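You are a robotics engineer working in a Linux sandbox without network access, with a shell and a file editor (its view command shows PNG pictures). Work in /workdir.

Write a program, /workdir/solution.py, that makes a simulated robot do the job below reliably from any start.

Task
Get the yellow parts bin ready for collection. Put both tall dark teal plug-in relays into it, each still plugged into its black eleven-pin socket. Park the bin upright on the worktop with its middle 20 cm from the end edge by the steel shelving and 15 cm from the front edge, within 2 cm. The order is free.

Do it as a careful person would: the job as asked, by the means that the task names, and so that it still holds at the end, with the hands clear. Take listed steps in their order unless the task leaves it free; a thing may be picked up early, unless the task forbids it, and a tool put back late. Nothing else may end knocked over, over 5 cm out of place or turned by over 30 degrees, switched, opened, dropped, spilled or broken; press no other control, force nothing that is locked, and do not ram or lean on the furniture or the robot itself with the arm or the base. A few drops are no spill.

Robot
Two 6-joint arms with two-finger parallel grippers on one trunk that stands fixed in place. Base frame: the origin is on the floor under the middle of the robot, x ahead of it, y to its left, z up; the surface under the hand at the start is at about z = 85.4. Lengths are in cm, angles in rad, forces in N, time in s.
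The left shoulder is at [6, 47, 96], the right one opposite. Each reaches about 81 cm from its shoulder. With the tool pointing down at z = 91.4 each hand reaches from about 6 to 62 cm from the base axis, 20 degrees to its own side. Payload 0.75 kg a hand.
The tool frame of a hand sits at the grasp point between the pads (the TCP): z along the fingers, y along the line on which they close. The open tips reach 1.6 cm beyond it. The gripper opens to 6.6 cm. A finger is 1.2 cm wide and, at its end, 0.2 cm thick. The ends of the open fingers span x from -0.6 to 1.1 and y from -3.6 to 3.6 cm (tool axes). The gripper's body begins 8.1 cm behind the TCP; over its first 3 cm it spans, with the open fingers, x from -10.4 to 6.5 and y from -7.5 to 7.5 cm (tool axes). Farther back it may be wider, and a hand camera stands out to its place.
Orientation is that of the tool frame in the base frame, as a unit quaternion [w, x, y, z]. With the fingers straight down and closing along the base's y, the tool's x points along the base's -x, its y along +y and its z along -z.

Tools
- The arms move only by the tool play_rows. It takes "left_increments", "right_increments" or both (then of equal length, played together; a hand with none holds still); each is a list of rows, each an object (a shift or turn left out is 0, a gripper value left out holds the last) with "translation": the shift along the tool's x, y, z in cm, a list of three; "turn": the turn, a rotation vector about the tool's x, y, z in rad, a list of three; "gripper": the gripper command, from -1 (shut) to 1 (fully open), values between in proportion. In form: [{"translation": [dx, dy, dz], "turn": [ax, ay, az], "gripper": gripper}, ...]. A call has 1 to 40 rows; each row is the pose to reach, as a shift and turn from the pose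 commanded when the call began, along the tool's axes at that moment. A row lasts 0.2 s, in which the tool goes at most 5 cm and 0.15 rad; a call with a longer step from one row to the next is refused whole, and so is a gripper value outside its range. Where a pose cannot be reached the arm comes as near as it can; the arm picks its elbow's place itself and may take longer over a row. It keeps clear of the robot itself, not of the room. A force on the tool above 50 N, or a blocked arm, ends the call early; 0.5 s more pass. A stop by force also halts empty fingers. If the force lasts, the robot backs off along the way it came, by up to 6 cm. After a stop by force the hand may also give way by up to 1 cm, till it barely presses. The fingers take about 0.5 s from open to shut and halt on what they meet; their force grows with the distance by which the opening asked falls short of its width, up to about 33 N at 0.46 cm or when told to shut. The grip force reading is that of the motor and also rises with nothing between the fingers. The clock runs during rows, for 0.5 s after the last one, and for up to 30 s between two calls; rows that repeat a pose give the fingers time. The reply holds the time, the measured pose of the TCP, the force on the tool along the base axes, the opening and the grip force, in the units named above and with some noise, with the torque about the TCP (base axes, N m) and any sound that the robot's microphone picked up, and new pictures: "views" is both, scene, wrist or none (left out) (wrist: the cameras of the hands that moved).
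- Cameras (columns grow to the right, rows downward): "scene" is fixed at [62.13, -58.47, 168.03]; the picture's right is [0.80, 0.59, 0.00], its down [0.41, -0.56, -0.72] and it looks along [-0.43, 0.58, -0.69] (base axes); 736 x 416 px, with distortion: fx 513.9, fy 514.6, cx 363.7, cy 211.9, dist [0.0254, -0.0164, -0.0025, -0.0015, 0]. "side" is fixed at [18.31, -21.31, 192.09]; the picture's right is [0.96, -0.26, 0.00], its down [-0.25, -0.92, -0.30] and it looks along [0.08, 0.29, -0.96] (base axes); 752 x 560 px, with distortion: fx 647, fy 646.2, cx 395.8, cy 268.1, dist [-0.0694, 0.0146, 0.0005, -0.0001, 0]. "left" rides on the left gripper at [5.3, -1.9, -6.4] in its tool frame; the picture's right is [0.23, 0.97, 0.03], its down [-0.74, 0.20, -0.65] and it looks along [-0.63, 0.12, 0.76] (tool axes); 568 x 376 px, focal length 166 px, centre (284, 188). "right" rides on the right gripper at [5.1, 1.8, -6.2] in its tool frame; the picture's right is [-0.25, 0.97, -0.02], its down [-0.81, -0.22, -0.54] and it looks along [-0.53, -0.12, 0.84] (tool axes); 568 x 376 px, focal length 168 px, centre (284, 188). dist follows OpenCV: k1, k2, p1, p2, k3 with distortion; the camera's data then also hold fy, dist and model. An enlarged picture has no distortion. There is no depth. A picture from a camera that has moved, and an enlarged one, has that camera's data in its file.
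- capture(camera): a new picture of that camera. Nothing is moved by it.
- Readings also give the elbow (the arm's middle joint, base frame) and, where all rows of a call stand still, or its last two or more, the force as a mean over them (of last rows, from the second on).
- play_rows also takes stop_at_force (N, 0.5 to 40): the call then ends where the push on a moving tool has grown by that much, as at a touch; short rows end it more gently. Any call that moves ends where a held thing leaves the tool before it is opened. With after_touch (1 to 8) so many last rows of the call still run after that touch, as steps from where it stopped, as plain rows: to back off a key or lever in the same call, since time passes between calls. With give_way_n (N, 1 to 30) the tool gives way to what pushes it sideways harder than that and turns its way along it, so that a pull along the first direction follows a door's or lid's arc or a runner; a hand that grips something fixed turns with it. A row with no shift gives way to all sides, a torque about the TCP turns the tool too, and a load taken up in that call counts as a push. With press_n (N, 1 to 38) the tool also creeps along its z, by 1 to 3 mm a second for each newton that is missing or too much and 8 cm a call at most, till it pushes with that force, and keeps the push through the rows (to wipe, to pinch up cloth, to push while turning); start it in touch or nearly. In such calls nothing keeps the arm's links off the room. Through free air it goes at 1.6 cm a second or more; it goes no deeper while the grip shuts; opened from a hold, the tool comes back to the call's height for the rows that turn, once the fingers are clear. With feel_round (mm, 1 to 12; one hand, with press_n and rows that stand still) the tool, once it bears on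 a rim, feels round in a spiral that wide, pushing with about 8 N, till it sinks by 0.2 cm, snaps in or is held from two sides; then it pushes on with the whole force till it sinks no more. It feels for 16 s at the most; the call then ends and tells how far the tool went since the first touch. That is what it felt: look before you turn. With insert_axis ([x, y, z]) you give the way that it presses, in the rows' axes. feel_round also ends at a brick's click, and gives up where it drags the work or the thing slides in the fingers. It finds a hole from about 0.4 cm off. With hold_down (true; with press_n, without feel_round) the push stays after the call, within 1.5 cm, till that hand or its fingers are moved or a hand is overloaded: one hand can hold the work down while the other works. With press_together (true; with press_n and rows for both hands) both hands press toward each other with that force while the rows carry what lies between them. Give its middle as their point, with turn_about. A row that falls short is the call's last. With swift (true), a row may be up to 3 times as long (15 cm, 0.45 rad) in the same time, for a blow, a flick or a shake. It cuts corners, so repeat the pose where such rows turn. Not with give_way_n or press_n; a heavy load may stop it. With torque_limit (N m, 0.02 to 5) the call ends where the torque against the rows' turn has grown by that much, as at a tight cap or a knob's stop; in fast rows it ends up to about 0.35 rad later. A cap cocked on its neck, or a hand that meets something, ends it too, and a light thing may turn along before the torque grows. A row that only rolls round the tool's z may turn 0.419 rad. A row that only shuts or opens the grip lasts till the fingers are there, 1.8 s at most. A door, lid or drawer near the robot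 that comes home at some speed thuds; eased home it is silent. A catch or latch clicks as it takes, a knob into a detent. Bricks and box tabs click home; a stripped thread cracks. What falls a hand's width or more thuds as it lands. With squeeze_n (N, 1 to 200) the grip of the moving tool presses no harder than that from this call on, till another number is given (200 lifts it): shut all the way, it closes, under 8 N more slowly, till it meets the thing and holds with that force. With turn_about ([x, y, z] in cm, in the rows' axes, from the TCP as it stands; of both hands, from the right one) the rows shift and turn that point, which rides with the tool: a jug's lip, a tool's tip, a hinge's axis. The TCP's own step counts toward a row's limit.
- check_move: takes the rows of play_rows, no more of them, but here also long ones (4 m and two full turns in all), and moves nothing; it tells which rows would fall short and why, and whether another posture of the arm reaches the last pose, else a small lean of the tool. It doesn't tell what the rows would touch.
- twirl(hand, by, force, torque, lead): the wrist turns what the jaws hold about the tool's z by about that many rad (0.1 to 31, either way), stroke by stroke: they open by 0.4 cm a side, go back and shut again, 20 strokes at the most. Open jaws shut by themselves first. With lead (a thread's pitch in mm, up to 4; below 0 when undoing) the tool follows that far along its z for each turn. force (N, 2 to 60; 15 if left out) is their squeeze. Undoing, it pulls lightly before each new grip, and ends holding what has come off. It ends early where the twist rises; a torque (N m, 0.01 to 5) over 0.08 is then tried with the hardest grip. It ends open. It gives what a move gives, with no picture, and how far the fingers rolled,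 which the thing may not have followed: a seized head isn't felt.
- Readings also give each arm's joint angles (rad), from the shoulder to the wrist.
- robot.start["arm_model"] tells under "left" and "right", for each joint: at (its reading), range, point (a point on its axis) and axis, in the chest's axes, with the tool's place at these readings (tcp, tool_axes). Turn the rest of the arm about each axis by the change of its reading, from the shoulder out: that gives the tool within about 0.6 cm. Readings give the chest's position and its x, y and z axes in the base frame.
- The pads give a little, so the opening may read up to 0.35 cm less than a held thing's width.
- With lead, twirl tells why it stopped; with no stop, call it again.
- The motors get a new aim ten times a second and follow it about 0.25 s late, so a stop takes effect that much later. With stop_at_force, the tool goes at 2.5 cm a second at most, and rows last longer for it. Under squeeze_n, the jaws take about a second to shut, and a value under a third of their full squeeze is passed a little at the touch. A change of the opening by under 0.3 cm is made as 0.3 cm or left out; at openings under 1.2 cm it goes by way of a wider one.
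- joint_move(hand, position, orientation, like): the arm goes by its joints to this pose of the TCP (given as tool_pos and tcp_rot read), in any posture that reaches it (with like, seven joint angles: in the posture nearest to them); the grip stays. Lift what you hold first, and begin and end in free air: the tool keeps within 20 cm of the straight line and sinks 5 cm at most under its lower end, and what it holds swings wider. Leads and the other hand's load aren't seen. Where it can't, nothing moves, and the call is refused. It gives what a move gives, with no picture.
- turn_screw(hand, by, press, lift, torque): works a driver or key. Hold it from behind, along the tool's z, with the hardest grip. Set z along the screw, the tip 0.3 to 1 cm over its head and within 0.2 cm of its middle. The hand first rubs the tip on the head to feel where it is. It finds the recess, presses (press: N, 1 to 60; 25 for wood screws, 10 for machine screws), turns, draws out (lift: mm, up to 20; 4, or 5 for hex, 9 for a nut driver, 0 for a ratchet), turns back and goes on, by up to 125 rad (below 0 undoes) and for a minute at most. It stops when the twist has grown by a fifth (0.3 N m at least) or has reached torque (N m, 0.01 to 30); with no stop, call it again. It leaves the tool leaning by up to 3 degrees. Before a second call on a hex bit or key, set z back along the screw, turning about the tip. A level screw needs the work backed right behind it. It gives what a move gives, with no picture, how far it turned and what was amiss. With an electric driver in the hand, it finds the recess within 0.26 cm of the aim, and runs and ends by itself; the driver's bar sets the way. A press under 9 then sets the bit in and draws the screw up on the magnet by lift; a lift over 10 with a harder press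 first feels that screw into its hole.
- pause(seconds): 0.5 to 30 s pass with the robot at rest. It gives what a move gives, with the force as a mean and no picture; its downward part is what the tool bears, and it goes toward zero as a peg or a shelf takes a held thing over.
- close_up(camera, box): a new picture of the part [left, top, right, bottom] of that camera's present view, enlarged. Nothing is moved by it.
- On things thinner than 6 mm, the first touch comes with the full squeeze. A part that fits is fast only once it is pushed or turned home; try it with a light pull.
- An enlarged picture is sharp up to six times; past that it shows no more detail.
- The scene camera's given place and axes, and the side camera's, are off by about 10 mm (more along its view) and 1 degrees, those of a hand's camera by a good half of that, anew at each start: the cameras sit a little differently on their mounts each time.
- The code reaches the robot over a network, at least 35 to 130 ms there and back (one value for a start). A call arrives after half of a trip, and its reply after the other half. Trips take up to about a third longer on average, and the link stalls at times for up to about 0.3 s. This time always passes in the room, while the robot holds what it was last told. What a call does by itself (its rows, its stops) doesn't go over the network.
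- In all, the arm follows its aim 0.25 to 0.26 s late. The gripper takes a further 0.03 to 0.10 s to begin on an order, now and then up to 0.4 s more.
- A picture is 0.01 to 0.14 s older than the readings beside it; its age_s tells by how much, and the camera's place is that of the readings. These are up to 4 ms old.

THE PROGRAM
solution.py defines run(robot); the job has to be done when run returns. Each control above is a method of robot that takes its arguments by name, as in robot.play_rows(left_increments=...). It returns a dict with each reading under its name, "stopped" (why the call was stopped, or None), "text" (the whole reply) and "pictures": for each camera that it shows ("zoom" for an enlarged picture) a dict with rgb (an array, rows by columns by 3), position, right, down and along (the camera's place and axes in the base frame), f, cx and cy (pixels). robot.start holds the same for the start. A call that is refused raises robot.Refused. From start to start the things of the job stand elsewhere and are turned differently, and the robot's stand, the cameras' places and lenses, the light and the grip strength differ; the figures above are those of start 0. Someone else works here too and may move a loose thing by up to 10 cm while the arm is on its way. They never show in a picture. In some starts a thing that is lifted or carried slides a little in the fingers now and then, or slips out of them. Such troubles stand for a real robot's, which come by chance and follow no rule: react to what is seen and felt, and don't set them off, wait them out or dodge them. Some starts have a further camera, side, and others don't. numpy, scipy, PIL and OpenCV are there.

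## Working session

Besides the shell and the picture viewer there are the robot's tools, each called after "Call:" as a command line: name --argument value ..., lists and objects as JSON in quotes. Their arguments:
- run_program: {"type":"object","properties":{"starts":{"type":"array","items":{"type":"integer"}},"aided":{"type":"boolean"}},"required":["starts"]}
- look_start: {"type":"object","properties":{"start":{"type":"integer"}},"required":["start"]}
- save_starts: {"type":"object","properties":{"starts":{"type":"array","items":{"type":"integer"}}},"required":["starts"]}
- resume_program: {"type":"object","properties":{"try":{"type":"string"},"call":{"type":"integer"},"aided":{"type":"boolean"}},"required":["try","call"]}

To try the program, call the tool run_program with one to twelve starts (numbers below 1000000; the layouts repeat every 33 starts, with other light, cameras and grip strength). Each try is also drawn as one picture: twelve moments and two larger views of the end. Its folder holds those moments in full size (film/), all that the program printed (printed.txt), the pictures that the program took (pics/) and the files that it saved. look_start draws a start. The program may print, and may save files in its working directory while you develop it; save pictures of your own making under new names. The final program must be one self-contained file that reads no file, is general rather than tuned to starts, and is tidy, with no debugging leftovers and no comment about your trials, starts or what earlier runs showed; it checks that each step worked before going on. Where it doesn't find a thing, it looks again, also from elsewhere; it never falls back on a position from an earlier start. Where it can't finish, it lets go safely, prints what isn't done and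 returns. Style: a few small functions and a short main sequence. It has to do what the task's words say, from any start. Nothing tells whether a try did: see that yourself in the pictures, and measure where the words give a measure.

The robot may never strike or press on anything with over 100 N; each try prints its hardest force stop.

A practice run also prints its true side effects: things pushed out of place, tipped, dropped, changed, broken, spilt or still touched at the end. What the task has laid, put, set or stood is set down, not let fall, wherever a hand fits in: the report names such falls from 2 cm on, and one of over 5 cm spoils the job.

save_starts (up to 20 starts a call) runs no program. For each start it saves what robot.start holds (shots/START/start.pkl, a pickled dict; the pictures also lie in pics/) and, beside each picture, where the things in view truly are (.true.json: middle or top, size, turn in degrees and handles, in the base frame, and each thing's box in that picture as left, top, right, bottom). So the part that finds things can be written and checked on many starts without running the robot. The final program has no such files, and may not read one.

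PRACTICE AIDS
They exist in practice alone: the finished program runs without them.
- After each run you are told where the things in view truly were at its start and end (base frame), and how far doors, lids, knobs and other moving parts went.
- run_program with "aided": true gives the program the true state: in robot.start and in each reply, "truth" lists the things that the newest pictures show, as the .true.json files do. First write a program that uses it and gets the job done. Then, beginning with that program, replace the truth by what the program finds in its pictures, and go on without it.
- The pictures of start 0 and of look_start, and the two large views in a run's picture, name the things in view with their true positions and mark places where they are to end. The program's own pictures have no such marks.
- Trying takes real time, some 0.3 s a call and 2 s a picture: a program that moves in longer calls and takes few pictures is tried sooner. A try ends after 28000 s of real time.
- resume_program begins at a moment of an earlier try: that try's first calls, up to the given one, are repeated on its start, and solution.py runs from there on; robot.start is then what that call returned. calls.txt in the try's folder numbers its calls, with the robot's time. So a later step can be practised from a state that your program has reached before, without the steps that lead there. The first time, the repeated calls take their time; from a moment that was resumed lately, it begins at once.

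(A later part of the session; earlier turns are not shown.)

Call:
run_program --starts '[1008,1011,1032,1577,2463,3120,4781,5099,6354,7262]'

```text
start 1008: the program ran to its end; ended at 257 s after 166 calls; force stops 0; side effects: none; picture: runs/019_start1008/film.png
truly, at the start (base frame, cm): eleven-pin relay socket middle [28.3, -25.4, 87.2], turned -91.0 degrees; parts bin middle [45.6, -4.7, 92.2], turned -90.0 degrees; eleven-pin relay socket middle [28.2, -29.6, 87.2], turned -91.0 degrees; sorting worktop top [50.7, -35.5, 86.0], turned -90.0 degrees; relay test button middle [28.3, -25.9, 94.2], slid to -0.0 (shut 0.0, open 0.2); relay test button middle [28.2, -30.1, 94.2], slid to -0.0 (shut 0.0, open 0.2); teal plug-in relay middle [28.3, -25.4, 90.5], turned -91.0 degrees; teal plug-in relay middle [28.2, -29.6, 90.5], turned -91.0 degrees; eight-pin relay socket middle [27.8, -20.5, 87.2], turned -87.0 degrees; relay armature middle [35.7, -23.3, 87.5], slid to -0.0 (shut 0.0, open 0.2); eight-pin relay middle [38.3, -23.3, 87.7], turned -90.0 degrees; miniature relay middle [37.0, -19.5, 87.0], turned -90.0 degrees; miniature relay middle [37.4, -16.3, 87.0], turned -96.0 degrees; relay armature middle [36.3, -27.0, 87.5], slid to -0.0 (shut 0.0, open 0.2); eleven-pin relay middle [38.9, -26.9, 87.7], turned -88.0 degrees; relay armature middle [36.1, -30.7, 87.5], slid to -0.0 (shut 0.0, open 0.2)
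truly, at the end (base frame, cm): eleven-pin relay socket middle [40.7, 19.4, 87.6], turned -5.0 degrees; parts bin middle [36.3, 20.1, 92.2], turned -93.0 degrees; eleven-pin relay socket middle [31.2, 19.9, 87.6], turned -8.0 degrees; sorting worktop top [50.7, -35.5, 86.0], turned -90.0 degrees; 0.1-30 s delay dial middle [34.1, -46.5, 98.5], turned to 0.0 degrees (shut -135.0, open 135.0); overload relay middle [28.0, -36.9, 89.3], turned -90.0 degrees; timer release catch middle [32.1, -46.7, 95.1], turned to -0.0 degrees (shut 0.0, open 16.0); 10-180 s delay dial middle [25.1, -44.4, 91.3], turned to -0.0 degrees (shut -135.0, open 135.0); pneumatic timer middle [34.1, -46.5, 95.6], turned -85.0 degrees; relay test button middle [31.7, 19.9, 94.6], slid to -0.0 (shut 0.0, open 0.2); overload relay middle [35.2, -36.2, 89.3], turned -87.0 degrees; eight-pin relay socket middle [27.8, -20.5, 87.2], turned -87.0 degrees; pneumatic timer middle [25.1, -44.4, 88.4], turned -84.0 degrees; relay armature middle [36.1, -30.7, 87.5], slid to -0.0 (shut 0.0, open 0.2); teal plug-in relay middle [31.2, 19.9, 90.9], turned -8.0 degrees; relay armature middle [36.3, -27.0, 87.5], slid to -0.0 (shut 0.0, open 0.2)
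truly, parts that move: relay test button slides from 0 (shut) to 2 (open) mm: -0 at the start, -0 to -0 on the way, -0 at the end; relay armature slides from 0 (shut) to 2 (open) mm: -0 at the start, -0 to -0 on the way, -0 at the end; 0.1-30 s delay dial turns from -135 (shut) to 135 (open) degrees: 0 at the start, 0 to 0 on the way, 0 at the end; timer release catch turns from 0 (shut) to 16 (open) degrees: -0 at the start, -0 to -0 on the way, -0 at the end; 10-180 s delay dial turns from -135 (shut) to 135 (open) degrees: -0 at the start, -0 to -0 on the way, -0 at the end; overload stop button slides from 0 (shut) to 2 (open) mm: -0 at the start, -0 to -0 on the way, -0 at the end; overload reset button slides from 0 (shut) to 2 (open) mm: -0 at the start, -0 to -0 on the way, -0 at the end; right screw box flap turns from 0 (shut) to 112 (open) degrees: 112 at the start, 112 to 112 on the way, 112 at the end

start 1011: the program ran to its end; ended at 296 s after 198 calls; force stops 0; side effects: none; picture: runs/019_start1011/film.png
truly, at the start (base frame, cm): eleven-pin relay socket middle [39.4, -21.2, 86.5], turned -89.0 degrees; parts bin middle [47.7, 5.4, 91.6], turned -89.0 degrees; eleven-pin relay socket middle [39.4, -25.3, 86.5], turned -89.0 degrees; sorting worktop top [62.0, -30.7, 85.3], turned -89.0 degrees; relay test button middle [39.4, -21.7, 93.6], slid to -0.0 (shut 0.0, open 0.2); relay test button middle [39.4, -25.8, 93.6], slid to -0.0 (shut 0.0, open 0.2); teal plug-in relay middle [39.4, -21.2, 89.9], turned -89.0 degrees; teal plug-in relay middle [39.4, -25.3, 89.9], turned -89.0 degrees; eight-pin relay socket middle [38.8, -16.2, 86.5], turned -85.0 degrees; relay armature middle [46.7, -18.9, 86.9], slid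 to -0.0 (shut 0.0, open 0.2); miniature relay middle [48.0, -15.0, 86.4], turned -89.0 degrees; miniature relay middle [48.3, -11.8, 86.4], turned -95.0 degrees; overload relay middle [39.4, -32.6, 88.6], turned -88.0 degrees; eight-pin relay middle [49.4, -18.8, 87.1], turned -89.0 degrees; relay armature middle [47.4, -22.6, 86.9], slid to -0.0 (shut 0.0, open 0.2); eleven-pin relay middle [50.0, -22.4, 87.1], turned -87.0 degrees
truly, at the end (base frame, cm): eleven-pin relay socket middle [51.0, 24.4, 86.9], turned 0.0 degrees; parts bin middle [45.7, 24.3, 91.6], turned -89.0 degrees; eleven-pin relay socket middle [42.0, 24.1, 86.9], turned -3.0 degrees; sorting worktop top [62.0, -30.7, 85.3], turned -89.0 degrees; relay test button middle [42.5, 24.0, 94.0], slid to -0.0 (shut 0.0, open 0.2); 10-180 s delay dial middle [36.7, -43.0, 90.6], turned to -0.0 degrees (shut -135.0, open 135.0); 0.1-30 s delay dial middle [45.8, -42.1, 97.9], turned to 0.0 degrees (shut -135.0, open 135.0); overload relay middle [39.4, -32.6, 88.6], turned -88.0 degrees; teal plug-in relay middle [42.0, 24.1, 90.3], turned -3.0 degrees; pneumatic timer middle [45.8, -42.1, 95.0], turned -84.0 degrees; timer release catch middle [34.6, -42.6, 87.2], turned to -0.0 degrees (shut 0.0, open 16.0); pneumatic timer middle [36.7, -43.0, 87.8], turned -101.0 degrees; relay test button middle [51.6, 24.3, 94.0], slid to -0.0 (shut 0.0, open 0.2); overload relay middle [46.6, -31.7, 88.6], turned -86.0 degrees; teal plug-in relay middle [51.1, 24.3, 90.3], turned -1.0 degrees; eight-pin relay socket middle [38.8, -16.2, 86.5], turned -85.0 degrees
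truly, parts that move: relay test button slides from 0 (shut) to 2 (open) mm: -0 at the start, -0 to -0 on the way, -0 at the end; relay armature slides from 0 (shut) to 2 (open) mm: -0 at the start, -0 to -0 on the way, -0 at the end; 10-180 s delay dial turns from -135 (shut) to 135 (open) degrees: -0 at the start, -0 to -0 on the way, -0 at the end; 0.1-30 s delay dial turns from -135 (shut) to 135 (open) degrees: 0 at the start, 0 to 0 on the way, 0 at the end; timer release catch turns from 0 (shut) to 16 (open) degrees: -0 at the start, -0 to -0 on the way, -0 at the end; overload stop button slides from 0 (shut) to 2 (open) mm: -0 at the start, -0 to -0 on the way, -0 at the end; overload reset button slides from 0 (shut) to 2 (open) mm: -0 at the start, -0 to -0 on the way, -0 at the end; timer release catch turns from 0 (shut) to 16 (open) degrees: -0 at the start, -0 to -0 on the way, -0 at the end

start 1032: the program ran to its end; ended at 248 s after 163 calls; force stops 0; side effects: none; picture: runs/019_start1032/film.png
truly, at the start (base frame, cm): eleven-pin relay socket middle [37.6, -17.4, 85.9], turned -84.0 degrees; parts bin middle [45.8, 13.8, 91.0], turned -84.0 degrees; eleven-pin relay socket middle [37.9, -21.5, 85.9], turned -84.0 degrees; sorting worktop top [61.0, -24.9, 84.7], turned -84.0 degrees; relay test button middle [37.6, -17.9, 93.0], slid to -0.0 (shut 0.0, open 0.2); relay test button middle [38.0, -22.0, 93.0], slid to -0.0 (shut 0.0, open 0.2); teal plug-in relay middle [37.6, -17.4, 89.3], turned -84.0 degrees; teal plug-in relay middle [37.9, -21.5, 89.3], turned -84.0 degrees; eight-pin relay socket middle [36.5, -12.5, 85.9], turned -80.0 degrees; overload stop button middle [38.6, -27.2, 91.4], slid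 to -0.0 (shut 0.0, open 0.2); overload stop button middle [45.7, -25.7, 91.4], slid to -0.0 (shut 0.0, open 0.2); relay armature middle [44.7, -14.5, 86.3], slid to -0.0 (shut 0.0, open 0.2); relay armature middle [44.2, -7.5, 85.8], slid to -0.0 (shut 0.0, open 0.2); miniature relay middle [45.6, -10.5, 85.8], turned -84.0 degrees; miniature relay middle [45.6, -7.3, 85.8], turned -90.0 degrees; eight-pin relay middle [47.3, -14.2, 86.5], turned -84.0 degrees
truly, at the end (base frame, cm): eleven-pin relay socket middle [46.0, 29.0, 86.3], turned 7.0 degrees; parts bin middle [40.4, 28.9, 91.0], turned -84.0 degrees; eleven-pin relay socket middle [37.1, 28.5, 86.3], turned 5.0 degrees; sorting worktop top [61.0, -24.9, 84.7], turned -84.0 degrees; overload stop button middle [38.6, -27.2, 91.4], slid to -0.0 (shut 0.0, open 0.2); 10-180 s delay dial middle [36.4, -36.9, 90.1], turned to -0.0 degrees (shut -135.0, open 135.0); 0.1-30 s delay dial middle [45.8, -37.7, 97.3], turned to 0.0 degrees (shut -135.0, open 135.0); relay test button middle [37.6, 28.4, 93.4], slid to -0.0 (shut 0.0, open 0.2); timer release catch middle [43.7, -38.1, 93.9], turned to -0.0 degrees (shut 0.0, open 16.0); timer release catch middle [34.5, -36.2, 86.6], turned to -0.0 degrees (shut 0.0, open 16.0); pneumatic timer middle [36.4, -36.9, 87.2], turned -110.0 degrees; overload relay middle [38.6, -28.8, 88.0], turned -83.0 degrees; pneumatic timer middle [45.8, -37.7, 94.4], turned -79.0 degrees; teal plug-in relay middle [37.1, 28.4, 89.7], turned 5.0 degrees; overload stop button middle [45.7, -25.7, 91.4], slid to -0.0 (shut 0.0, open 0.2); relay test button middle [46.5, 29.0, 93.4], slid to -0.0 (shut 0.0, open 0.2)
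truly, parts that move: relay test button slides from 0 (shut) to 2 (open) mm: -0 at the start, -0 to -0 on the way, -0 at the end; overload stop button slides from 0 (shut) to 2 (open) mm: -0 at the start, -0 to -0 on the way, -0 at the end; relay armature slides from 0 (shut) to 2 (open) mm: -0 at the start, -0 to -0 on the way, -0 at the end; 10-180 s delay dial turns from -135 (shut) to 135 (open) degrees: -0 at the start, -0 to -0 on the way, -0 at the end; 0.1-30 s delay dial turns from -135 (shut) to 135 (open) degrees: 0 at the start, 0 to 0 on the way, 0 at the end; timer release catch turns from 0 (shut) to 16 (open) degrees: -0 at the start, -0 to -0 on the way, -0 at the end; timer release catch turns from 0 (shut) to 16 (open) degrees: -0 at the start, -0 to -0 on the way, -0 at the end; timer release catch turns from 0 (shut) to 16 (open) degrees: -0 at the start, -0 to -0 on the way, -0 at the end

start 1577: the program ran to its end; ended at 254 s after 168 calls; force stops 0; side effects: none; picture: runs/019_start1577/film.png
truly, at the start (base frame, cm): eleven-pin relay socket middle [31.0, -16.5, 86.8], turned -94.0 degrees; parts bin middle [43.6, 11.4, 91.9], turned -94.0 degrees; eleven-pin relay socket middle [30.7, -20.6, 86.8], turned -94.0 degrees; sorting worktop top [52.7, -27.9, 85.6], turned -94.0 degrees; relay test button middle [31.0, -17.0, 93.9], slid to -0.0 (shut 0.0, open 0.2); relay test button middle [30.6, -21.1, 93.9], slid to -0.0 (shut 0.0, open 0.2); teal plug-in relay middle [31.0, -16.5, 90.2], turned -94.0 degrees; teal plug-in relay middle [30.7, -20.6, 90.2], turned -94.0 degrees; eight-pin relay socket middle [30.9, -11.5, 86.8], turned -90.0 degrees; relay armature middle [38.5, -14.8, 87.2], slid to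 -0.0 (shut 0.0, open 0.2); relay armature middle [38.7, -11.2, 86.7], slid to -0.0 (shut 0.0, open 0.2); eight-pin relay middle [41.2, -15.0, 87.4], turned -94.0 degrees; relay armature middle [39.3, -7.9, 86.7], slid to -0.0 (shut 0.0, open 0.2); miniature relay middle [40.1, -11.1, 86.7], turned -94.0 degrees; relay armature middle [38.9, -18.6, 87.2], slid to -0.0 (shut 0.0, open 0.2); overload relay middle [30.0, -27.9, 88.9], turned -93.0 degrees
truly, at the end (base frame, cm): eleven-pin relay socket middle [46.7, 26.8, 87.2], turned -10.0 degrees; parts bin middle [41.3, 28.3, 91.9], turned -96.0 degrees; eleven-pin relay socket middle [37.7, 28.4, 87.2], turned -12.0 degrees; 0.1-30 s delay dial middle [35.5, -37.9, 98.2], turned to 0.0 degrees (shut -135.0, open 135.0); timer release catch middle [33.4, -37.9, 94.8], turned to -0.0 degrees (shut 0.0, open 16.0); pneumatic timer middle [35.5, -37.9, 95.3], turned -89.0 degrees; 10-180 s delay dial middle [26.2, -34.7, 91.0], turned to -0.0 degrees (shut -135.0, open 135.0); pneumatic timer middle [26.2, -34.7, 88.1], turned -104.0 degrees; overload relay middle [30.0, -27.9, 88.9], turned -93.0 degrees; timer release catch middle [24.2, -34.2, 87.5], turned to -0.0 degrees (shut 0.0, open 16.0); control relay middle [35.4, -37.9, 89.3], turned -89.0 degrees; relay test button middle [38.2, 28.1, 94.3], slid to -0.0 (shut 0.0, open 0.2); contact block plunger middle [26.5, -45.4, 89.3], slid to -0.0 (shut 0.0, open 0.3); overload relay middle [37.3, -27.6, 88.9], turned -91.0 degrees; auxiliary contact block middle [26.6, -44.1, 87.5], turned -92.0 degrees; contact block catch middle [24.6, -44.0, 86.4], turned to -0.0 degrees (shut 0.0, open 16.0)
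truly, parts that move: relay test button slides from 0 (shut) to 2 (open) mm: -0 at the start, -0 to -0 on the way, -0 at the end; relay armature slides from 0 (shut) to 2 (open) mm: -0 at the start, -0 to -0 on the way, -0 at the end; 0.1-30 s delay dial turns from -135 (shut) to 135 (open) degrees: 0 at the start, 0 to 0 on the way, 0 at the end; timer release catch turns from 0 (shut) to 16 (open) degrees: -0 at the start, -0 to -0 on the way, -0 at the end; 10-180 s delay dial turns from -135 (shut) to 135 (open) degrees: -0 at the start, -0 to -0 on the way, -0 at the end; timer release catch turns from 0 (shut) to 16 (open) degrees: -0 at the start, -0 to -0 on the way, -0 at the end; overload stop button slides from 0 (shut) to 2 (open) mm: -0 at the start, -0 to -0 on the way, -0 at the end; overload reset button slides from 0 (shut) to 2 (open) mm: -0 at the start, -0 to -0 on the way, -0 at the end

start 2463: the program ran to its end; ended at 284 s after 185 calls; force stops 0; side effects: none; picture: runs/019_start2463/film.png
truly, at the start (base frame, cm): eleven-pin relay socket middle [39.4, -21.2, 86.5], turned -89.0 degrees; parts bin middle [47.7, 5.4, 91.6], turned -89.0 degrees; eleven-pin relay socket middle [39.4, -25.3, 86.5], turned -89.0 degrees; sorting worktop top [62.0, -30.7, 85.3], turned -89.0 degrees; relay test button middle [39.4, -21.7, 93.6], slid to -0.0 (shut 0.0, open 0.2); relay test button middle [39.4, -25.8, 93.6], slid to -0.0 (shut 0.0, open 0.2); teal plug-in relay middle [39.4, -21.2, 89.9], turned -89.0 degrees; teal plug-in relay middle [39.4, -25.3, 89.9], turned -89.0 degrees; eight-pin relay socket middle [38.8, -16.2, 86.5], turned -85.0 degrees; relay armature middle [46.7, -18.9, 86.9], slid to -0.0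 (shut 0.0, open 0.2); overload relay middle [39.4, -32.6, 88.6], turned -88.0 degrees; miniature relay middle [48.0, -15.0, 86.4], turned -89.0 degrees; miniature relay middle [48.3, -11.8, 86.4], turned -95.0 degrees; eight-pin relay middle [49.4, -18.8, 87.1], turned -89.0 degrees; relay armature middle [47.4, -22.6, 86.9], slid to -0.0 (shut 0.0, open 0.2); eleven-pin relay middle [50.0, -22.4, 87.1], turned -87.0 degrees
truly, at the end (base frame, cm): eleven-pin relay socket middle [50.4, 24.6, 86.9], turned -2.0 degrees; parts bin middle [45.1, 24.7, 91.6], turned -90.0 degrees; eleven-pin relay socket middle [41.2, 24.5, 86.9], turned -3.0 degrees; relay test button middle [41.6, 24.5, 94.0], slid to -0.0 (shut 0.0, open 0.2); 10-180 s delay dial middle [36.7, -43.0, 90.6], turned to -0.0 degrees (shut -135.0, open 135.0); 0.1-30 s delay dial middle [45.8, -42.1, 97.9], turned to 0.0 degrees (shut -135.0, open 135.0); overload relay middle [39.4, -32.6, 88.6], turned -88.0 degrees; timer release catch middle [43.7, -42.3, 94.5], turned to -0.0 degrees (shut 0.0, open 16.0); teal plug-in relay middle [41.1, 24.5, 90.3], turned -4.0 degrees; pneumatic timer middle [45.8, -42.1, 95.0], turned -84.0 degrees; timer release catch middle [34.6, -42.6, 87.2], turned to -0.0 degrees (shut 0.0, open 16.0); pneumatic timer middle [36.7, -43.0, 87.8], turned -101.0 degrees; relay test button middle [50.9, 24.4, 94.0], slid to -0.0 (shut 0.0, open 0.2); overload relay middle [46.6, -31.7, 88.6], turned -86.0 degrees; teal plug-in relay middle [50.4, 24.5, 90.3], turned -2.0 degrees; control relay middle [45.6, -42.1, 89.0], turned -84.0 degrees
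truly, parts that move: relay test button slides from 0 (shut) to 2 (open) mm: -0 at the start, -0 to -0 on the way, -0 at the end; relay armature slides from 0 (shut) to 2 (open) mm: -0 at the start, -0 to -0 on the way, -0 at the end; 10-180 s delay dial turns from -135 (shut) to 135 (open) degrees: -0 at the start, -0 to -0 on the way, -0 at the end; 0.1-30 s delay dial turns from -135 (shut) to 135 (open) degrees: 0 at the start, 0 to 0 on the way, 0 at the end; timer release catch turns from 0 (shut) to 16 (open) degrees: -0 at the start, -0 to -0 on the way, -0 at the end; timer release catch turns from 0 (shut) to 16 (open) degrees: -0 at the start, -0 to -0 on the way, -0 at the end; overload stop button slides from 0 (shut) to 2 (open) mm: -0 at the start, -0 to -0 on the way, -0 at the end; overload reset button slides from 0 (shut) to 2 (open) mm: -0 at the start, -0 to -0 on the way, -0 at the end

start 3120: the program ran to its end; ended at 290 s after 183 calls; force stops 0; side effects: none; picture: runs/019_start3120/film.png
truly, at the start (base frame, cm): eleven-pin relay socket middle [28.3, -25.4, 87.2], turned -91.0 degrees; parts bin middle [45.6, -4.7, 92.2], turned -90.0 degrees; eleven-pin relay socket middle [28.2, -29.6, 87.2], turned -91.0 degrees; sorting worktop top [50.7, -35.5, 86.0], turned -90.0 degrees; relay test button middle [28.3, -25.9, 94.2], slid to -0.0 (shut 0.0, open 0.2); relay test button middle [28.2, -30.1, 94.2], slid to -0.0 (shut 0.0, open 0.2); teal plug-in relay middle [28.3, -25.4, 90.5], turned -91.0 degrees; teal plug-in relay middle [28.2, -29.6, 90.5], turned -91.0 degrees; eight-pin relay socket middle [27.8, -20.5, 87.2], turned -87.0 degrees; relay armature middle [36.0, -16.3, 87.0], slid to -0.0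 (shut 0.0, open 0.2); relay armature middle [35.6, -19.7, 87.0], slid to -0.0 (shut 0.0, open 0.2); relay armature middle [35.7, -23.3, 87.5], slid to -0.0 (shut 0.0, open 0.2); miniature relay middle [37.0, -19.5, 87.0], turned -90.0 degrees; miniature relay middle [37.4, -16.3, 87.0], turned -96.0 degrees; eight-pin relay middle [38.3, -23.3, 87.7], turned -90.0 degrees; relay armature middle [36.3, -27.0, 87.5], slid to -0.0 (shut 0.0, open 0.2)
truly, at the end (base frame, cm): eleven-pin relay socket middle [40.0, 19.2, 87.6], turned -6.0 degrees; parts bin middle [35.6, 19.9, 92.2], turned -92.0 degrees; eleven-pin relay socket middle [30.6, 19.6, 87.6], turned -7.0 degrees; sorting worktop top [50.7, -35.5, 86.0], turned -90.0 degrees; 0.1-30 s delay dial middle [34.1, -46.5, 98.5], turned to 0.0 degrees (shut -135.0, open 135.0); overload relay middle [28.0, -36.9, 89.3], turned -90.0 degrees; 10-180 s delay dial middle [25.1, -44.4, 91.3], turned to -0.0 degrees (shut -135.0, open 135.0); timer release catch middle [32.1, -46.7, 95.1], turned to -0.0 degrees (shut 0.0, open 16.0); pneumatic timer middle [34.1, -46.5, 95.6], turned -85.0 degrees; relay test button middle [31.0, 19.6, 94.6], slid to -0.0 (shut 0.0, open 0.2); overload relay middle [35.2, -36.2, 89.3], turned -87.0 degrees; eight-pin relay socket middle [27.8, -20.5, 87.2], turned -87.0 degrees; pneumatic timer middle [25.1, -44.4, 88.4], turned -84.0 degrees; relay armature middle [36.1, -30.7, 87.5], slid to -0.0 (shut 0.0, open 0.2); teal plug-in relay middle [30.5, 19.6, 90.9], turned -7.0 degrees; relay armature middle [36.3, -27.0, 87.5], slid to -0.0 (shut 0.0, open 0.2)
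truly, parts that move: relay test button slides from 0 (shut) to 2 (open) mm: -0 at the start, -0 to -0 on the way, -0 at the end; relay armature slides from 0 (shut) to 2 (open) mm: -0 at the start, -0 to -0 on the way, -0 at the end; 0.1-30 s delay dial turns from -135 (shut) to 135 (open) degrees: 0 at the start, 0 to 0 on the way, 0 at the end; timer release catch turns from 0 (shut) to 16 (open) degrees: -0 at the start, -0 to -0 on the way, -0 at the end; 10-180 s delay dial turns from -135 (shut) to 135 (open) degrees: -0 at the start, -0 to -0 on the way, -0 at the end; overload stop button slides from 0 (shut) to 2 (open) mm: -0 at the start, -0 to -0 on the way, -0 at the end; overload reset button slides from 0 (shut) to 2 (open) mm: -0 at the start, -0 to -0 on the way, -0 at the end; right screw box flap turns from 0 (shut) to 112 (open) degrees: 112 at the start, 112 to 112 on the way, 112 at the end

start 4781: the program ran to its end; ended at 258 s after 163 calls; force stops 0; side effects: none; picture: runs/019_start4781/film.png
truly, at the start (base frame, cm): eleven-pin relay socket middle [32.3, -17.9, 87.1], turned -93.0 degrees; parts bin middle [44.4, 6.9, 92.1], turned -93.0 degrees; eleven-pin relay socket middle [32.0, -22.0, 87.1], turned -93.0 degrees; sorting worktop top [54.2, -29.0, 85.9], turned -93.0 degrees; relay test button middle [32.3, -18.4, 94.1], slid to -0.0 (shut 0.0, open 0.2); relay test button middle [31.9, -22.5, 94.1], slid to -0.0 (shut 0.0, open 0.2); teal plug-in relay middle [32.3, -17.9, 90.5], turned -93.0 degrees; teal plug-in relay middle [32.0, -22.0, 90.5], turned -93.0 degrees; eight-pin relay socket middle [32.0, -12.9, 87.1], turned -89.0 degrees; relay armature middle [39.7, -16.1, 87.4], slid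 to -0.0 (shut 0.0, open 0.2); miniature relay middle [41.3, -12.4, 86.9], turned -93.0 degrees; miniature relay middle [41.8, -9.2, 86.9], turned -99.0 degrees; eight-pin relay middle [42.4, -16.3, 87.6], turned -93.0 degrees; relay armature middle [40.2, -19.8, 87.4], slid to -0.0 (shut 0.0, open 0.2); overload relay middle [31.4, -29.3, 89.2], turned -92.0 degrees; eleven-pin relay middle [42.8, -19.9, 87.6], turned -91.0 degrees
truly, at the end (base frame, cm): eleven-pin relay socket middle [46.6, 28.1, 87.5], turned 0.0 degrees; parts bin middle [41.3, 28.0, 92.1], turned -92.0 degrees; eleven-pin relay socket middle [37.6, 28.4, 87.5], turned -1.0 degrees; sorting worktop top [54.2, -29.0, 85.9], turned -93.0 degrees; 0.1-30 s delay dial middle [37.1, -39.2, 98.4], turned to 0.0 degrees (shut -135.0, open 135.0); overload stop button middle [31.7, -27.7, 92.5], slid to -0.0 (shut 0.0, open 0.2); timer release catch middle [35.0, -39.3, 95.0], turned to -0.0 degrees (shut 0.0, open 16.0); pneumatic timer middle [37.1, -39.2, 95.6], turned -88.0 degrees; 10-180 s delay dial middle [27.3, -39.2, 91.2], turned to -0.0 degrees (shut -135.0, open 135.0); overload relay middle [31.4, -29.3, 89.2], turned -92.0 degrees; pneumatic timer middle [27.3, -39.2, 88.4], turned -94.0 degrees; timer release catch middle [25.2, -39.1, 87.8], turned to -0.0 degrees (shut 0.0, open 16.0); overload relay middle [38.7, -28.9, 89.2], turned -90.0 degrees; control relay middle [37.0, -39.2, 89.6], turned -88.0 degrees; relay test button middle [38.0, 28.4, 94.5], slid to -0.0 (shut 0.0, open 0.2); contact block plunger middle [28.1, -48.6, 89.6], slid to -0.0 (shut 0.0, open 0.3)
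truly, parts that move: relay test button slides from 0 (shut) to 2 (open) mm: -0 at the start, -0 to -0 on the way, -0 at the end; relay armature slides from 0 (shut) to 2 (open) mm: -0 at the start, -0 to -0 on the way, -0 at the end; 0.1-30 s delay dial turns from -135 (shut) to 135 (open) degrees: 0 at the start, 0 to 0 on the way, 0 at the end; timer release catch turns from 0 (shut) to 16 (open) degrees: -0 at the start, -0 to -0 on the way, -0 at the end; 10-180 s delay dial turns from -135 (shut) to 135 (open) degrees: -0 at the start, -0 to -0 on the way, -0 at the end; timer release catch turns from 0 (shut) to 16 (open) degrees: -0 at the start, -0 to -0 on the way, -0 at the end; overload stop button slides from 0 (shut) to 2 (open) mm: -0 at the start, -0 to -0 on the way, -0 at the end; overload reset button slides from 0 (shut) to 2 (open) mm: -0 at the start, -0 to -0 on the way, -0 at the end

start 5099: the program ran to its end; ended at 270 s after 186 calls; force stops 0; side effects: none; picture: runs/019_start5099/film.png
truly, at the start (base frame, cm): eleven-pin relay socket middle [31.8, -21.9, 86.1], turned -87.0 degrees; parts bin middle [31.3, 8.0, 91.1], turned -87.0 degrees; eleven-pin relay socket middle [31.9, -26.0, 86.1], turned -87.0 degrees; sorting worktop top [54.7, -30.6, 84.9], turned -87.0 degrees; relay test button middle [31.8, -22.4, 93.1], slid to -0.0 (shut 0.0, open 0.2); relay test button middle [31.9, -26.5, 93.1], slid to -0.0 (shut 0.0, open 0.2); teal plug-in relay middle [31.8, -21.9, 89.4], turned -87.0 degrees; eight-pin relay socket middle [31.0, -16.9, 86.1], turned -83.0 degrees; teal plug-in relay middle [31.9, -26.0, 89.4], turned -87.0 degrees; miniature relay middle [40.4, -12.2, 85.9], turned -93.0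 degrees; miniature relay middle [40.2, -15.4, 85.9], turned -87.0 degrees; relay armature middle [39.0, -19.3, 86.4], slid to -0.0 (shut 0.0, open 0.2); eight-pin relay middle [41.7, -19.2, 86.6], turned -87.0 degrees; relay armature middle [39.8, -23.0, 86.4], slid to -0.0 (shut 0.0, open 0.2); eleven-pin relay middle [42.5, -22.8, 86.6], turned -85.0 degrees; circuit-board relay middle [47.3, -15.8, 86.3], turned -87.0 degrees
truly, at the end (base frame, cm): eleven-pin relay socket middle [41.5, 25.3, 86.5], turned 8.0 degrees; parts bin middle [36.7, 24.6, 91.1], turned -86.0 degrees; eleven-pin relay socket middle [32.8, 24.7, 86.5], turned 10.0 degrees; 0.1-30 s delay dial middle [38.8, -42.6, 97.4], turned to 0.0 degrees (shut -135.0, open 135.0); 10-180 s delay dial middle [30.6, -40.9, 90.2], turned to -0.0 degrees (shut -135.0, open 135.0); timer release catch middle [36.8, -42.9, 94.0], turned to -0.0 degrees (shut 0.0, open 16.0); overload relay middle [32.1, -33.3, 88.2], turned -86.0 degrees; pneumatic timer middle [38.8, -42.6, 94.5], turned -82.0 degrees; relay test button middle [33.4, 24.8, 93.5], slid to -0.0 (shut 0.0, open 0.2); pneumatic timer middle [30.6, -40.9, 87.3], turned -92.0 degrees; timer release catch middle [28.5, -40.9, 86.8], turned to -0.0 degrees (shut 0.0, open 16.0); overload relay middle [39.3, -32.2, 88.2], turned -84.0 degrees; teal plug-in relay middle [32.8, 24.7, 89.8], turned 10.0 degrees; eight-pin relay socket middle [31.0, -16.9, 86.1], turned -83.0 degrees; relay test button middle [42.0, 25.5, 93.5], slid to -0.0 (shut 0.0, open 0.2); control relay middle [38.7, -42.6, 88.6], turned -82.0 degrees
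truly, parts that move: relay test button slides from 0 (shut) to 2 (open) mm: -0 at the start, -0 to -0 on the way, -0 at the end; relay armature slides from 0 (shut) to 2 (open) mm: -0 at the start, -0 to -0 on the way, -0 at the end; 0.1-30 s delay dial turns from -135 (shut) to 135 (open) degrees: 0 at the start, 0 to 0 on the way, 0 at the end; 10-180 s delay dial turns from -135 (shut) to 135 (open) degrees: -0 at the start, -0 to -0 on the way, -0 at the end; timer release catch turns from 0 (shut) to 16 (open) degrees: -0 at the start, -0 to -0 on the way, -0 at the end; timer release catch turns from 0 (shut) to 16 (open) degrees: -0 at the start, -0 to -0 on the way, -0 at the end; overload stop button slides from 0 (shut) to 2 (open) mm: -0 at the start, -0 to -0 on the way, -0 at the end; overload reset button slides from 0 (shut) to 2 (open) mm: -0 at the start, -0 to -0 on the way, -0 at the end

start 6354: the program ran to its end; ended at 285 s after 184 calls; force stops 0; side effects: none; picture: runs/019_start6354/film.png
truly, at the start (base frame, cm): eleven-pin relay socket middle [28.3, -25.4, 87.2], turned -91.0 degrees; parts bin middle [45.6, -4.7, 92.2], turned -90.0 degrees; eleven-pin relay socket middle [28.2, -29.6, 87.2], turned -91.0 degrees; sorting worktop top [50.7, -35.5, 86.0], turned -90.0 degrees; relay test button middle [28.3, -25.9, 94.2], slid to -0.0 (shut 0.0, open 0.2); relay test button middle [28.2, -30.1, 94.2], slid to -0.0 (shut 0.0, open 0.2); teal plug-in relay middle [28.3, -25.4, 90.5], turned -91.0 degrees; teal plug-in relay middle [28.2, -29.6, 90.5], turned -91.0 degrees; eight-pin relay socket middle [27.8, -20.5, 87.2], turned -87.0 degrees; 0.1-30 s delay dial middle [34.1, -46.5, 98.5], turned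 to 0.0 degrees (shut -135.0, open 135.0); relay armature middle [35.7, -23.3, 87.5], slid to -0.0 (shut 0.0, open 0.2); eight-pin relay middle [38.3, -23.3, 87.7], turned -90.0 degrees; relay armature middle [36.3, -27.0, 87.5], slid to -0.0 (shut 0.0, open 0.2); overload relay middle [28.0, -36.9, 89.3], turned -90.0 degrees; miniature relay middle [37.0, -19.5, 87.0], turned -90.0 degrees; eleven-pin relay middle [38.9, -26.9, 87.7], turned -88.0 degrees
truly, at the end (base frame, cm): eleven-pin relay socket middle [40.2, 19.5, 87.6], turned -3.0 degrees; parts bin middle [35.8, 20.0, 92.2], turned -91.0 degrees; eleven-pin relay socket middle [30.9, 19.6, 87.6], turned -5.0 degrees; sorting worktop top [50.7, -35.5, 86.0], turned -90.0 degrees; 0.1-30 s delay dial middle [34.1, -46.5, 98.5], turned to 0.0 degrees (shut -135.0, open 135.0); overload relay middle [28.0, -36.9, 89.3], turned -90.0 degrees; timer release catch middle [32.1, -46.7, 95.1], turned to -0.0 degrees (shut 0.0, open 16.0); relay test button middle [31.4, 19.6, 94.6], slid to -0.0 (shut 0.0, open 0.2); 10-180 s delay dial middle [25.1, -44.4, 91.3], turned to -0.0 degrees (shut -135.0, open 135.0); pneumatic timer middle [34.1, -46.5, 95.6], turned -85.0 degrees; overload relay middle [35.2, -36.2, 89.3], turned -87.0 degrees; eight-pin relay socket middle [27.8, -20.5, 87.2], turned -87.0 degrees; teal plug-in relay middle [30.9, 19.6, 90.9], turned -5.0 degrees; pneumatic timer middle [25.1, -44.4, 88.4], turned -84.0 degrees; relay armature middle [36.1, -30.7, 87.5], slid to -0.0 (shut 0.0, open 0.2); relay armature middle [36.3, -27.0, 87.5], slid to -0.0 (shut 0.0, open 0.2)
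truly, parts that move: relay test button slides from 0 (shut) to 2 (open) mm: -0 at the start, -0 to -0 on the way, -0 at the end; 0.1-30 s delay dial turns from -135 (shut) to 135 (open) degrees: 0 at the start, 0 to 0 on the way, 0 at the end; relay armature slides from 0 (shut) to 2 (open) mm: -0 at the start, -0 to -0 on the way, -0 at the end; timer release catch turns from 0 (shut) to 16 (open) degrees: -0 at the start, -0 to -0 on the way, -0 at the end; 10-180 s delay dial turns from -135 (shut) to 135 (open) degrees: -0 at the start, -0 to -0 on the way, -0 at the end; overload stop button slides from 0 (shut) to 2 (open) mm: -0 at the start, -0 to -0 on the way, -0 at the end; overload reset button slides from 0 (shut) to 2 (open) mm: -0 at the start, -0 to -0 on the way, -0 at the end; right screw box flap turns from 0 (shut) to 112 (open) degrees: 112 at the start, 112 to 112 on the way, 112 at the end

start 7262: the program ran to its end; ended at 405 s after 265 calls; force stops 0; side effects: none; picture: runs/019_start7262/film.png
truly, at the start (base frame, cm): eleven-pin relay socket middle [35.1, -24.3, 87.1], turned -96.0 degrees; parts bin middle [39.6, 9.4, 92.2], turned -96.0 degrees; eleven-pin relay socket middle [34.6, -28.4, 87.1], turned -96.0 degrees; sorting worktop top [56.4, -36.5, 85.9], turned -96.0 degrees; relay test button middle [35.1, -24.8, 94.2], slid to -0.0 (shut 0.0, open 0.2); relay test button middle [34.6, -28.9, 94.2], slid to -0.0 (shut 0.0, open 0.2); teal plug-in relay middle [35.1, -24.3, 90.5], turned -96.0 degrees; eight-pin relay socket middle [35.2, -19.3, 87.1], turned -92.0 degrees; teal plug-in relay middle [34.6, -28.4, 90.5], turned -96.0 degrees; miniature relay middle [45.1, -16.1, 87.0], turned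 -102.0 degrees; relay armature middle [42.7, -22.9, 87.5], slid to -0.0 (shut 0.0, open 0.2); miniature relay middle [44.4, -19.2, 87.0], turned -96.0 degrees; eight-pin relay middle [45.3, -23.2, 87.7], turned -96.0 degrees; relay armature middle [42.9, -26.6, 87.5], slid to -0.0 (shut 0.0, open 0.2); eleven-pin relay middle [45.5, -26.8, 87.7], turned -94.0 degrees; overload relay middle [33.7, -35.6, 89.2], turned -95.0 degrees
truly, at the end (base frame, cm): eleven-pin relay socket middle [51.8, 19.9, 87.5], turned -4.0 degrees; parts bin middle [46.8, 20.5, 92.2], turned -96.0 degrees; eleven-pin relay socket middle [46.9, 20.6, 88.2], turned 175.0 degrees; sorting worktop top [56.4, -36.5, 85.9], turned -96.0 degrees; 0.1-30 s delay dial middle [38.9, -45.8, 98.5], turned to 0.0 degrees (shut -135.0, open 135.0); overload relay middle [33.7, -35.6, 89.2], turned -95.0 degrees; 10-180 s delay dial middle [30.3, -44.4, 91.3], turned to -0.0 degrees (shut -135.0, open 135.0); timer release catch middle [36.8, -45.8, 95.1], turned to -0.0 degrees (shut 0.0, open 16.0); pneumatic timer middle [38.9, -45.8, 95.6], turned -91.0 degrees; pneumatic timer middle [30.3, -44.4, 88.4], turned -68.0 degrees; timer release catch middle [28.3, -45.1, 87.8], turned to -0.0 degrees (shut 0.0, open 16.0); overload relay middle [41.0, -35.7, 89.2], turned -93.0 degrees; relay test button middle [39.8, 21.3, 88.6], slid to -0.0 (shut 0.0, open 0.2); eight-pin relay socket middle [35.2, -19.3, 87.1], turned -92.0 degrees; teal plug-in relay middle [43.5, 21.0, 88.1], turned 172.0 degrees; relay armature middle [42.4, -30.3, 87.5], slid to -0.0 (shut 0.0, open 0.2)
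truly, parts that move: relay test button slides from 0 (shut) to 2 (open) mm: -0 at the start, -0 to -0 on the way, -0 at the end; relay armature slides from 0 (shut) to 2 (open) mm: -0 at the start, -0 to -0 on the way, -0 at the end; 0.1-30 s delay dial turns from -135 (shut) to 135 (open) degrees: 0 at the start, 0 to 0 on the way, 0 at the end; 10-180 s delay dial turns from -135 (shut) to 135 (open) degrees: -0 at the start, -0 to -0 on the way, -0 at the end; timer release catch turns from 0 (shut) to 16 (open) degrees: -0 at the start, -0 to -0 on the way, -0 at the end; overload stop button slides from 0 (shut) to 2 (open) mm: -0 at the start, -0 to -0 on the way, -0 at the end; right screw box flap turns from 0 (shut) to 112 (open) degrees: 112 at the start, 112 to 112 on the way, 112 at the end; overload reset button slides from 0 (shut) to 2 (open) mm: -0 at the start, -0 to -0 on the way, -0 at the end
```

```bash
cd /workdir && cmp solution.py dev/main.py && wc -l solution.py && python3 dev/goal.py <<'E'
1008 28.3 -25.4 28.2 -29.6 50.7 -35.5 36.3 20.1
1011 39.4 -21.2 39.4 -25.3 62 -30.7 45.7 24.3
1032 37.6 -17.4 37.9 -21.5 61 -24.9 40.4 28.9
1577 31 -16.5 30.7 -20.6 52.7 -27.9 41.3 28.3
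2463 39.4 -21.2 39.4 -25.3 62 -30.7 45.1 24.7
3120 28.3 -25.4 28.2 -29.6 50.7 -35.5 35.6 19.9
4781 32.3 -17.9 32 -22 54.2 -29 41.3 28
5099 31.8 -21.9 31.9 -26 54.7 -30.6 36.7 24.6
6354 28.3 -25.4 28.2 -29.6 50.7 -35.5 35.8 20
7262 35.1 -24.3 34.6 -28.4 56.4 -36.5 46.8 20.5
E
ls runs | tail -15; ls runs/019_start7262; cat dev/goal.py
```

```text
774 solution.py
1008 goal [35.8 19.8] from front 15.5, from end 19.7, off 0.6
1011 goal [45.8 24.2] from front 14.9, from end 19.9, off 0.1
1032 goal [40.  28.4] from front 15.4, from end 19.5, off 0.6
1577 goal [41.3 28.2] from front 15.0, from end 19.9, off 0.1
2463 goal [45.8 24.2] from front 14.3, from end 19.5, off 0.8
3120 goal [35.8 19.8] from front 14.8, from end 19.9, off 0.2
4781 goal [41.9 26.9] from front 14.3, from end 19.0, off 1.2
5099 goal [36.6 23.7] from front 15.2, from end 19.1, off 0.9
6354 goal [35.8 19.8] from front 15.0, from end 19.8, off 0.2
7262 goal [47. 20.] from front 14.8, from end 19.5, off 0.5
018_start352
018_start357
018_start358
018_start361
018_start362
019_start1008
019_start1011
019_start1032
019_start1577
019_start2463
019_start3120
019_start4781
019_start5099
019_start6354
019_start7262
calls.txt
film
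film.png
pics
printed.txt
solution.py
import sys,json,glob,pickle,numpy as np
# usage: start:binx,biny ... ; the goal comes from the saved truth of the same layout
sys.path.insert(0,'dev')
def goal(top,S):
    d=np.mean(S,0)[:2]-top[:2]; a=np.arctan2(d[1],d[0])-np.radians(160.6)
    U=np.array([np.cos(a),np.sin(a)]); V=np.array([-U[1],U[0]]); return top[:2]-15.1*U+55.25*V,U,V
for l in sys.stdin:
    n,*v=l.split(); v=np.array(v,float).reshape(-1,2); g,U,V=goal(v[2],v[:2]); e=v[3]-g
    print(n,'goal',g.round(1),'from front %.1f, from end %.1f, off %.1f'%(15+e@U,20-e@V,np.hypot(*e)))
```

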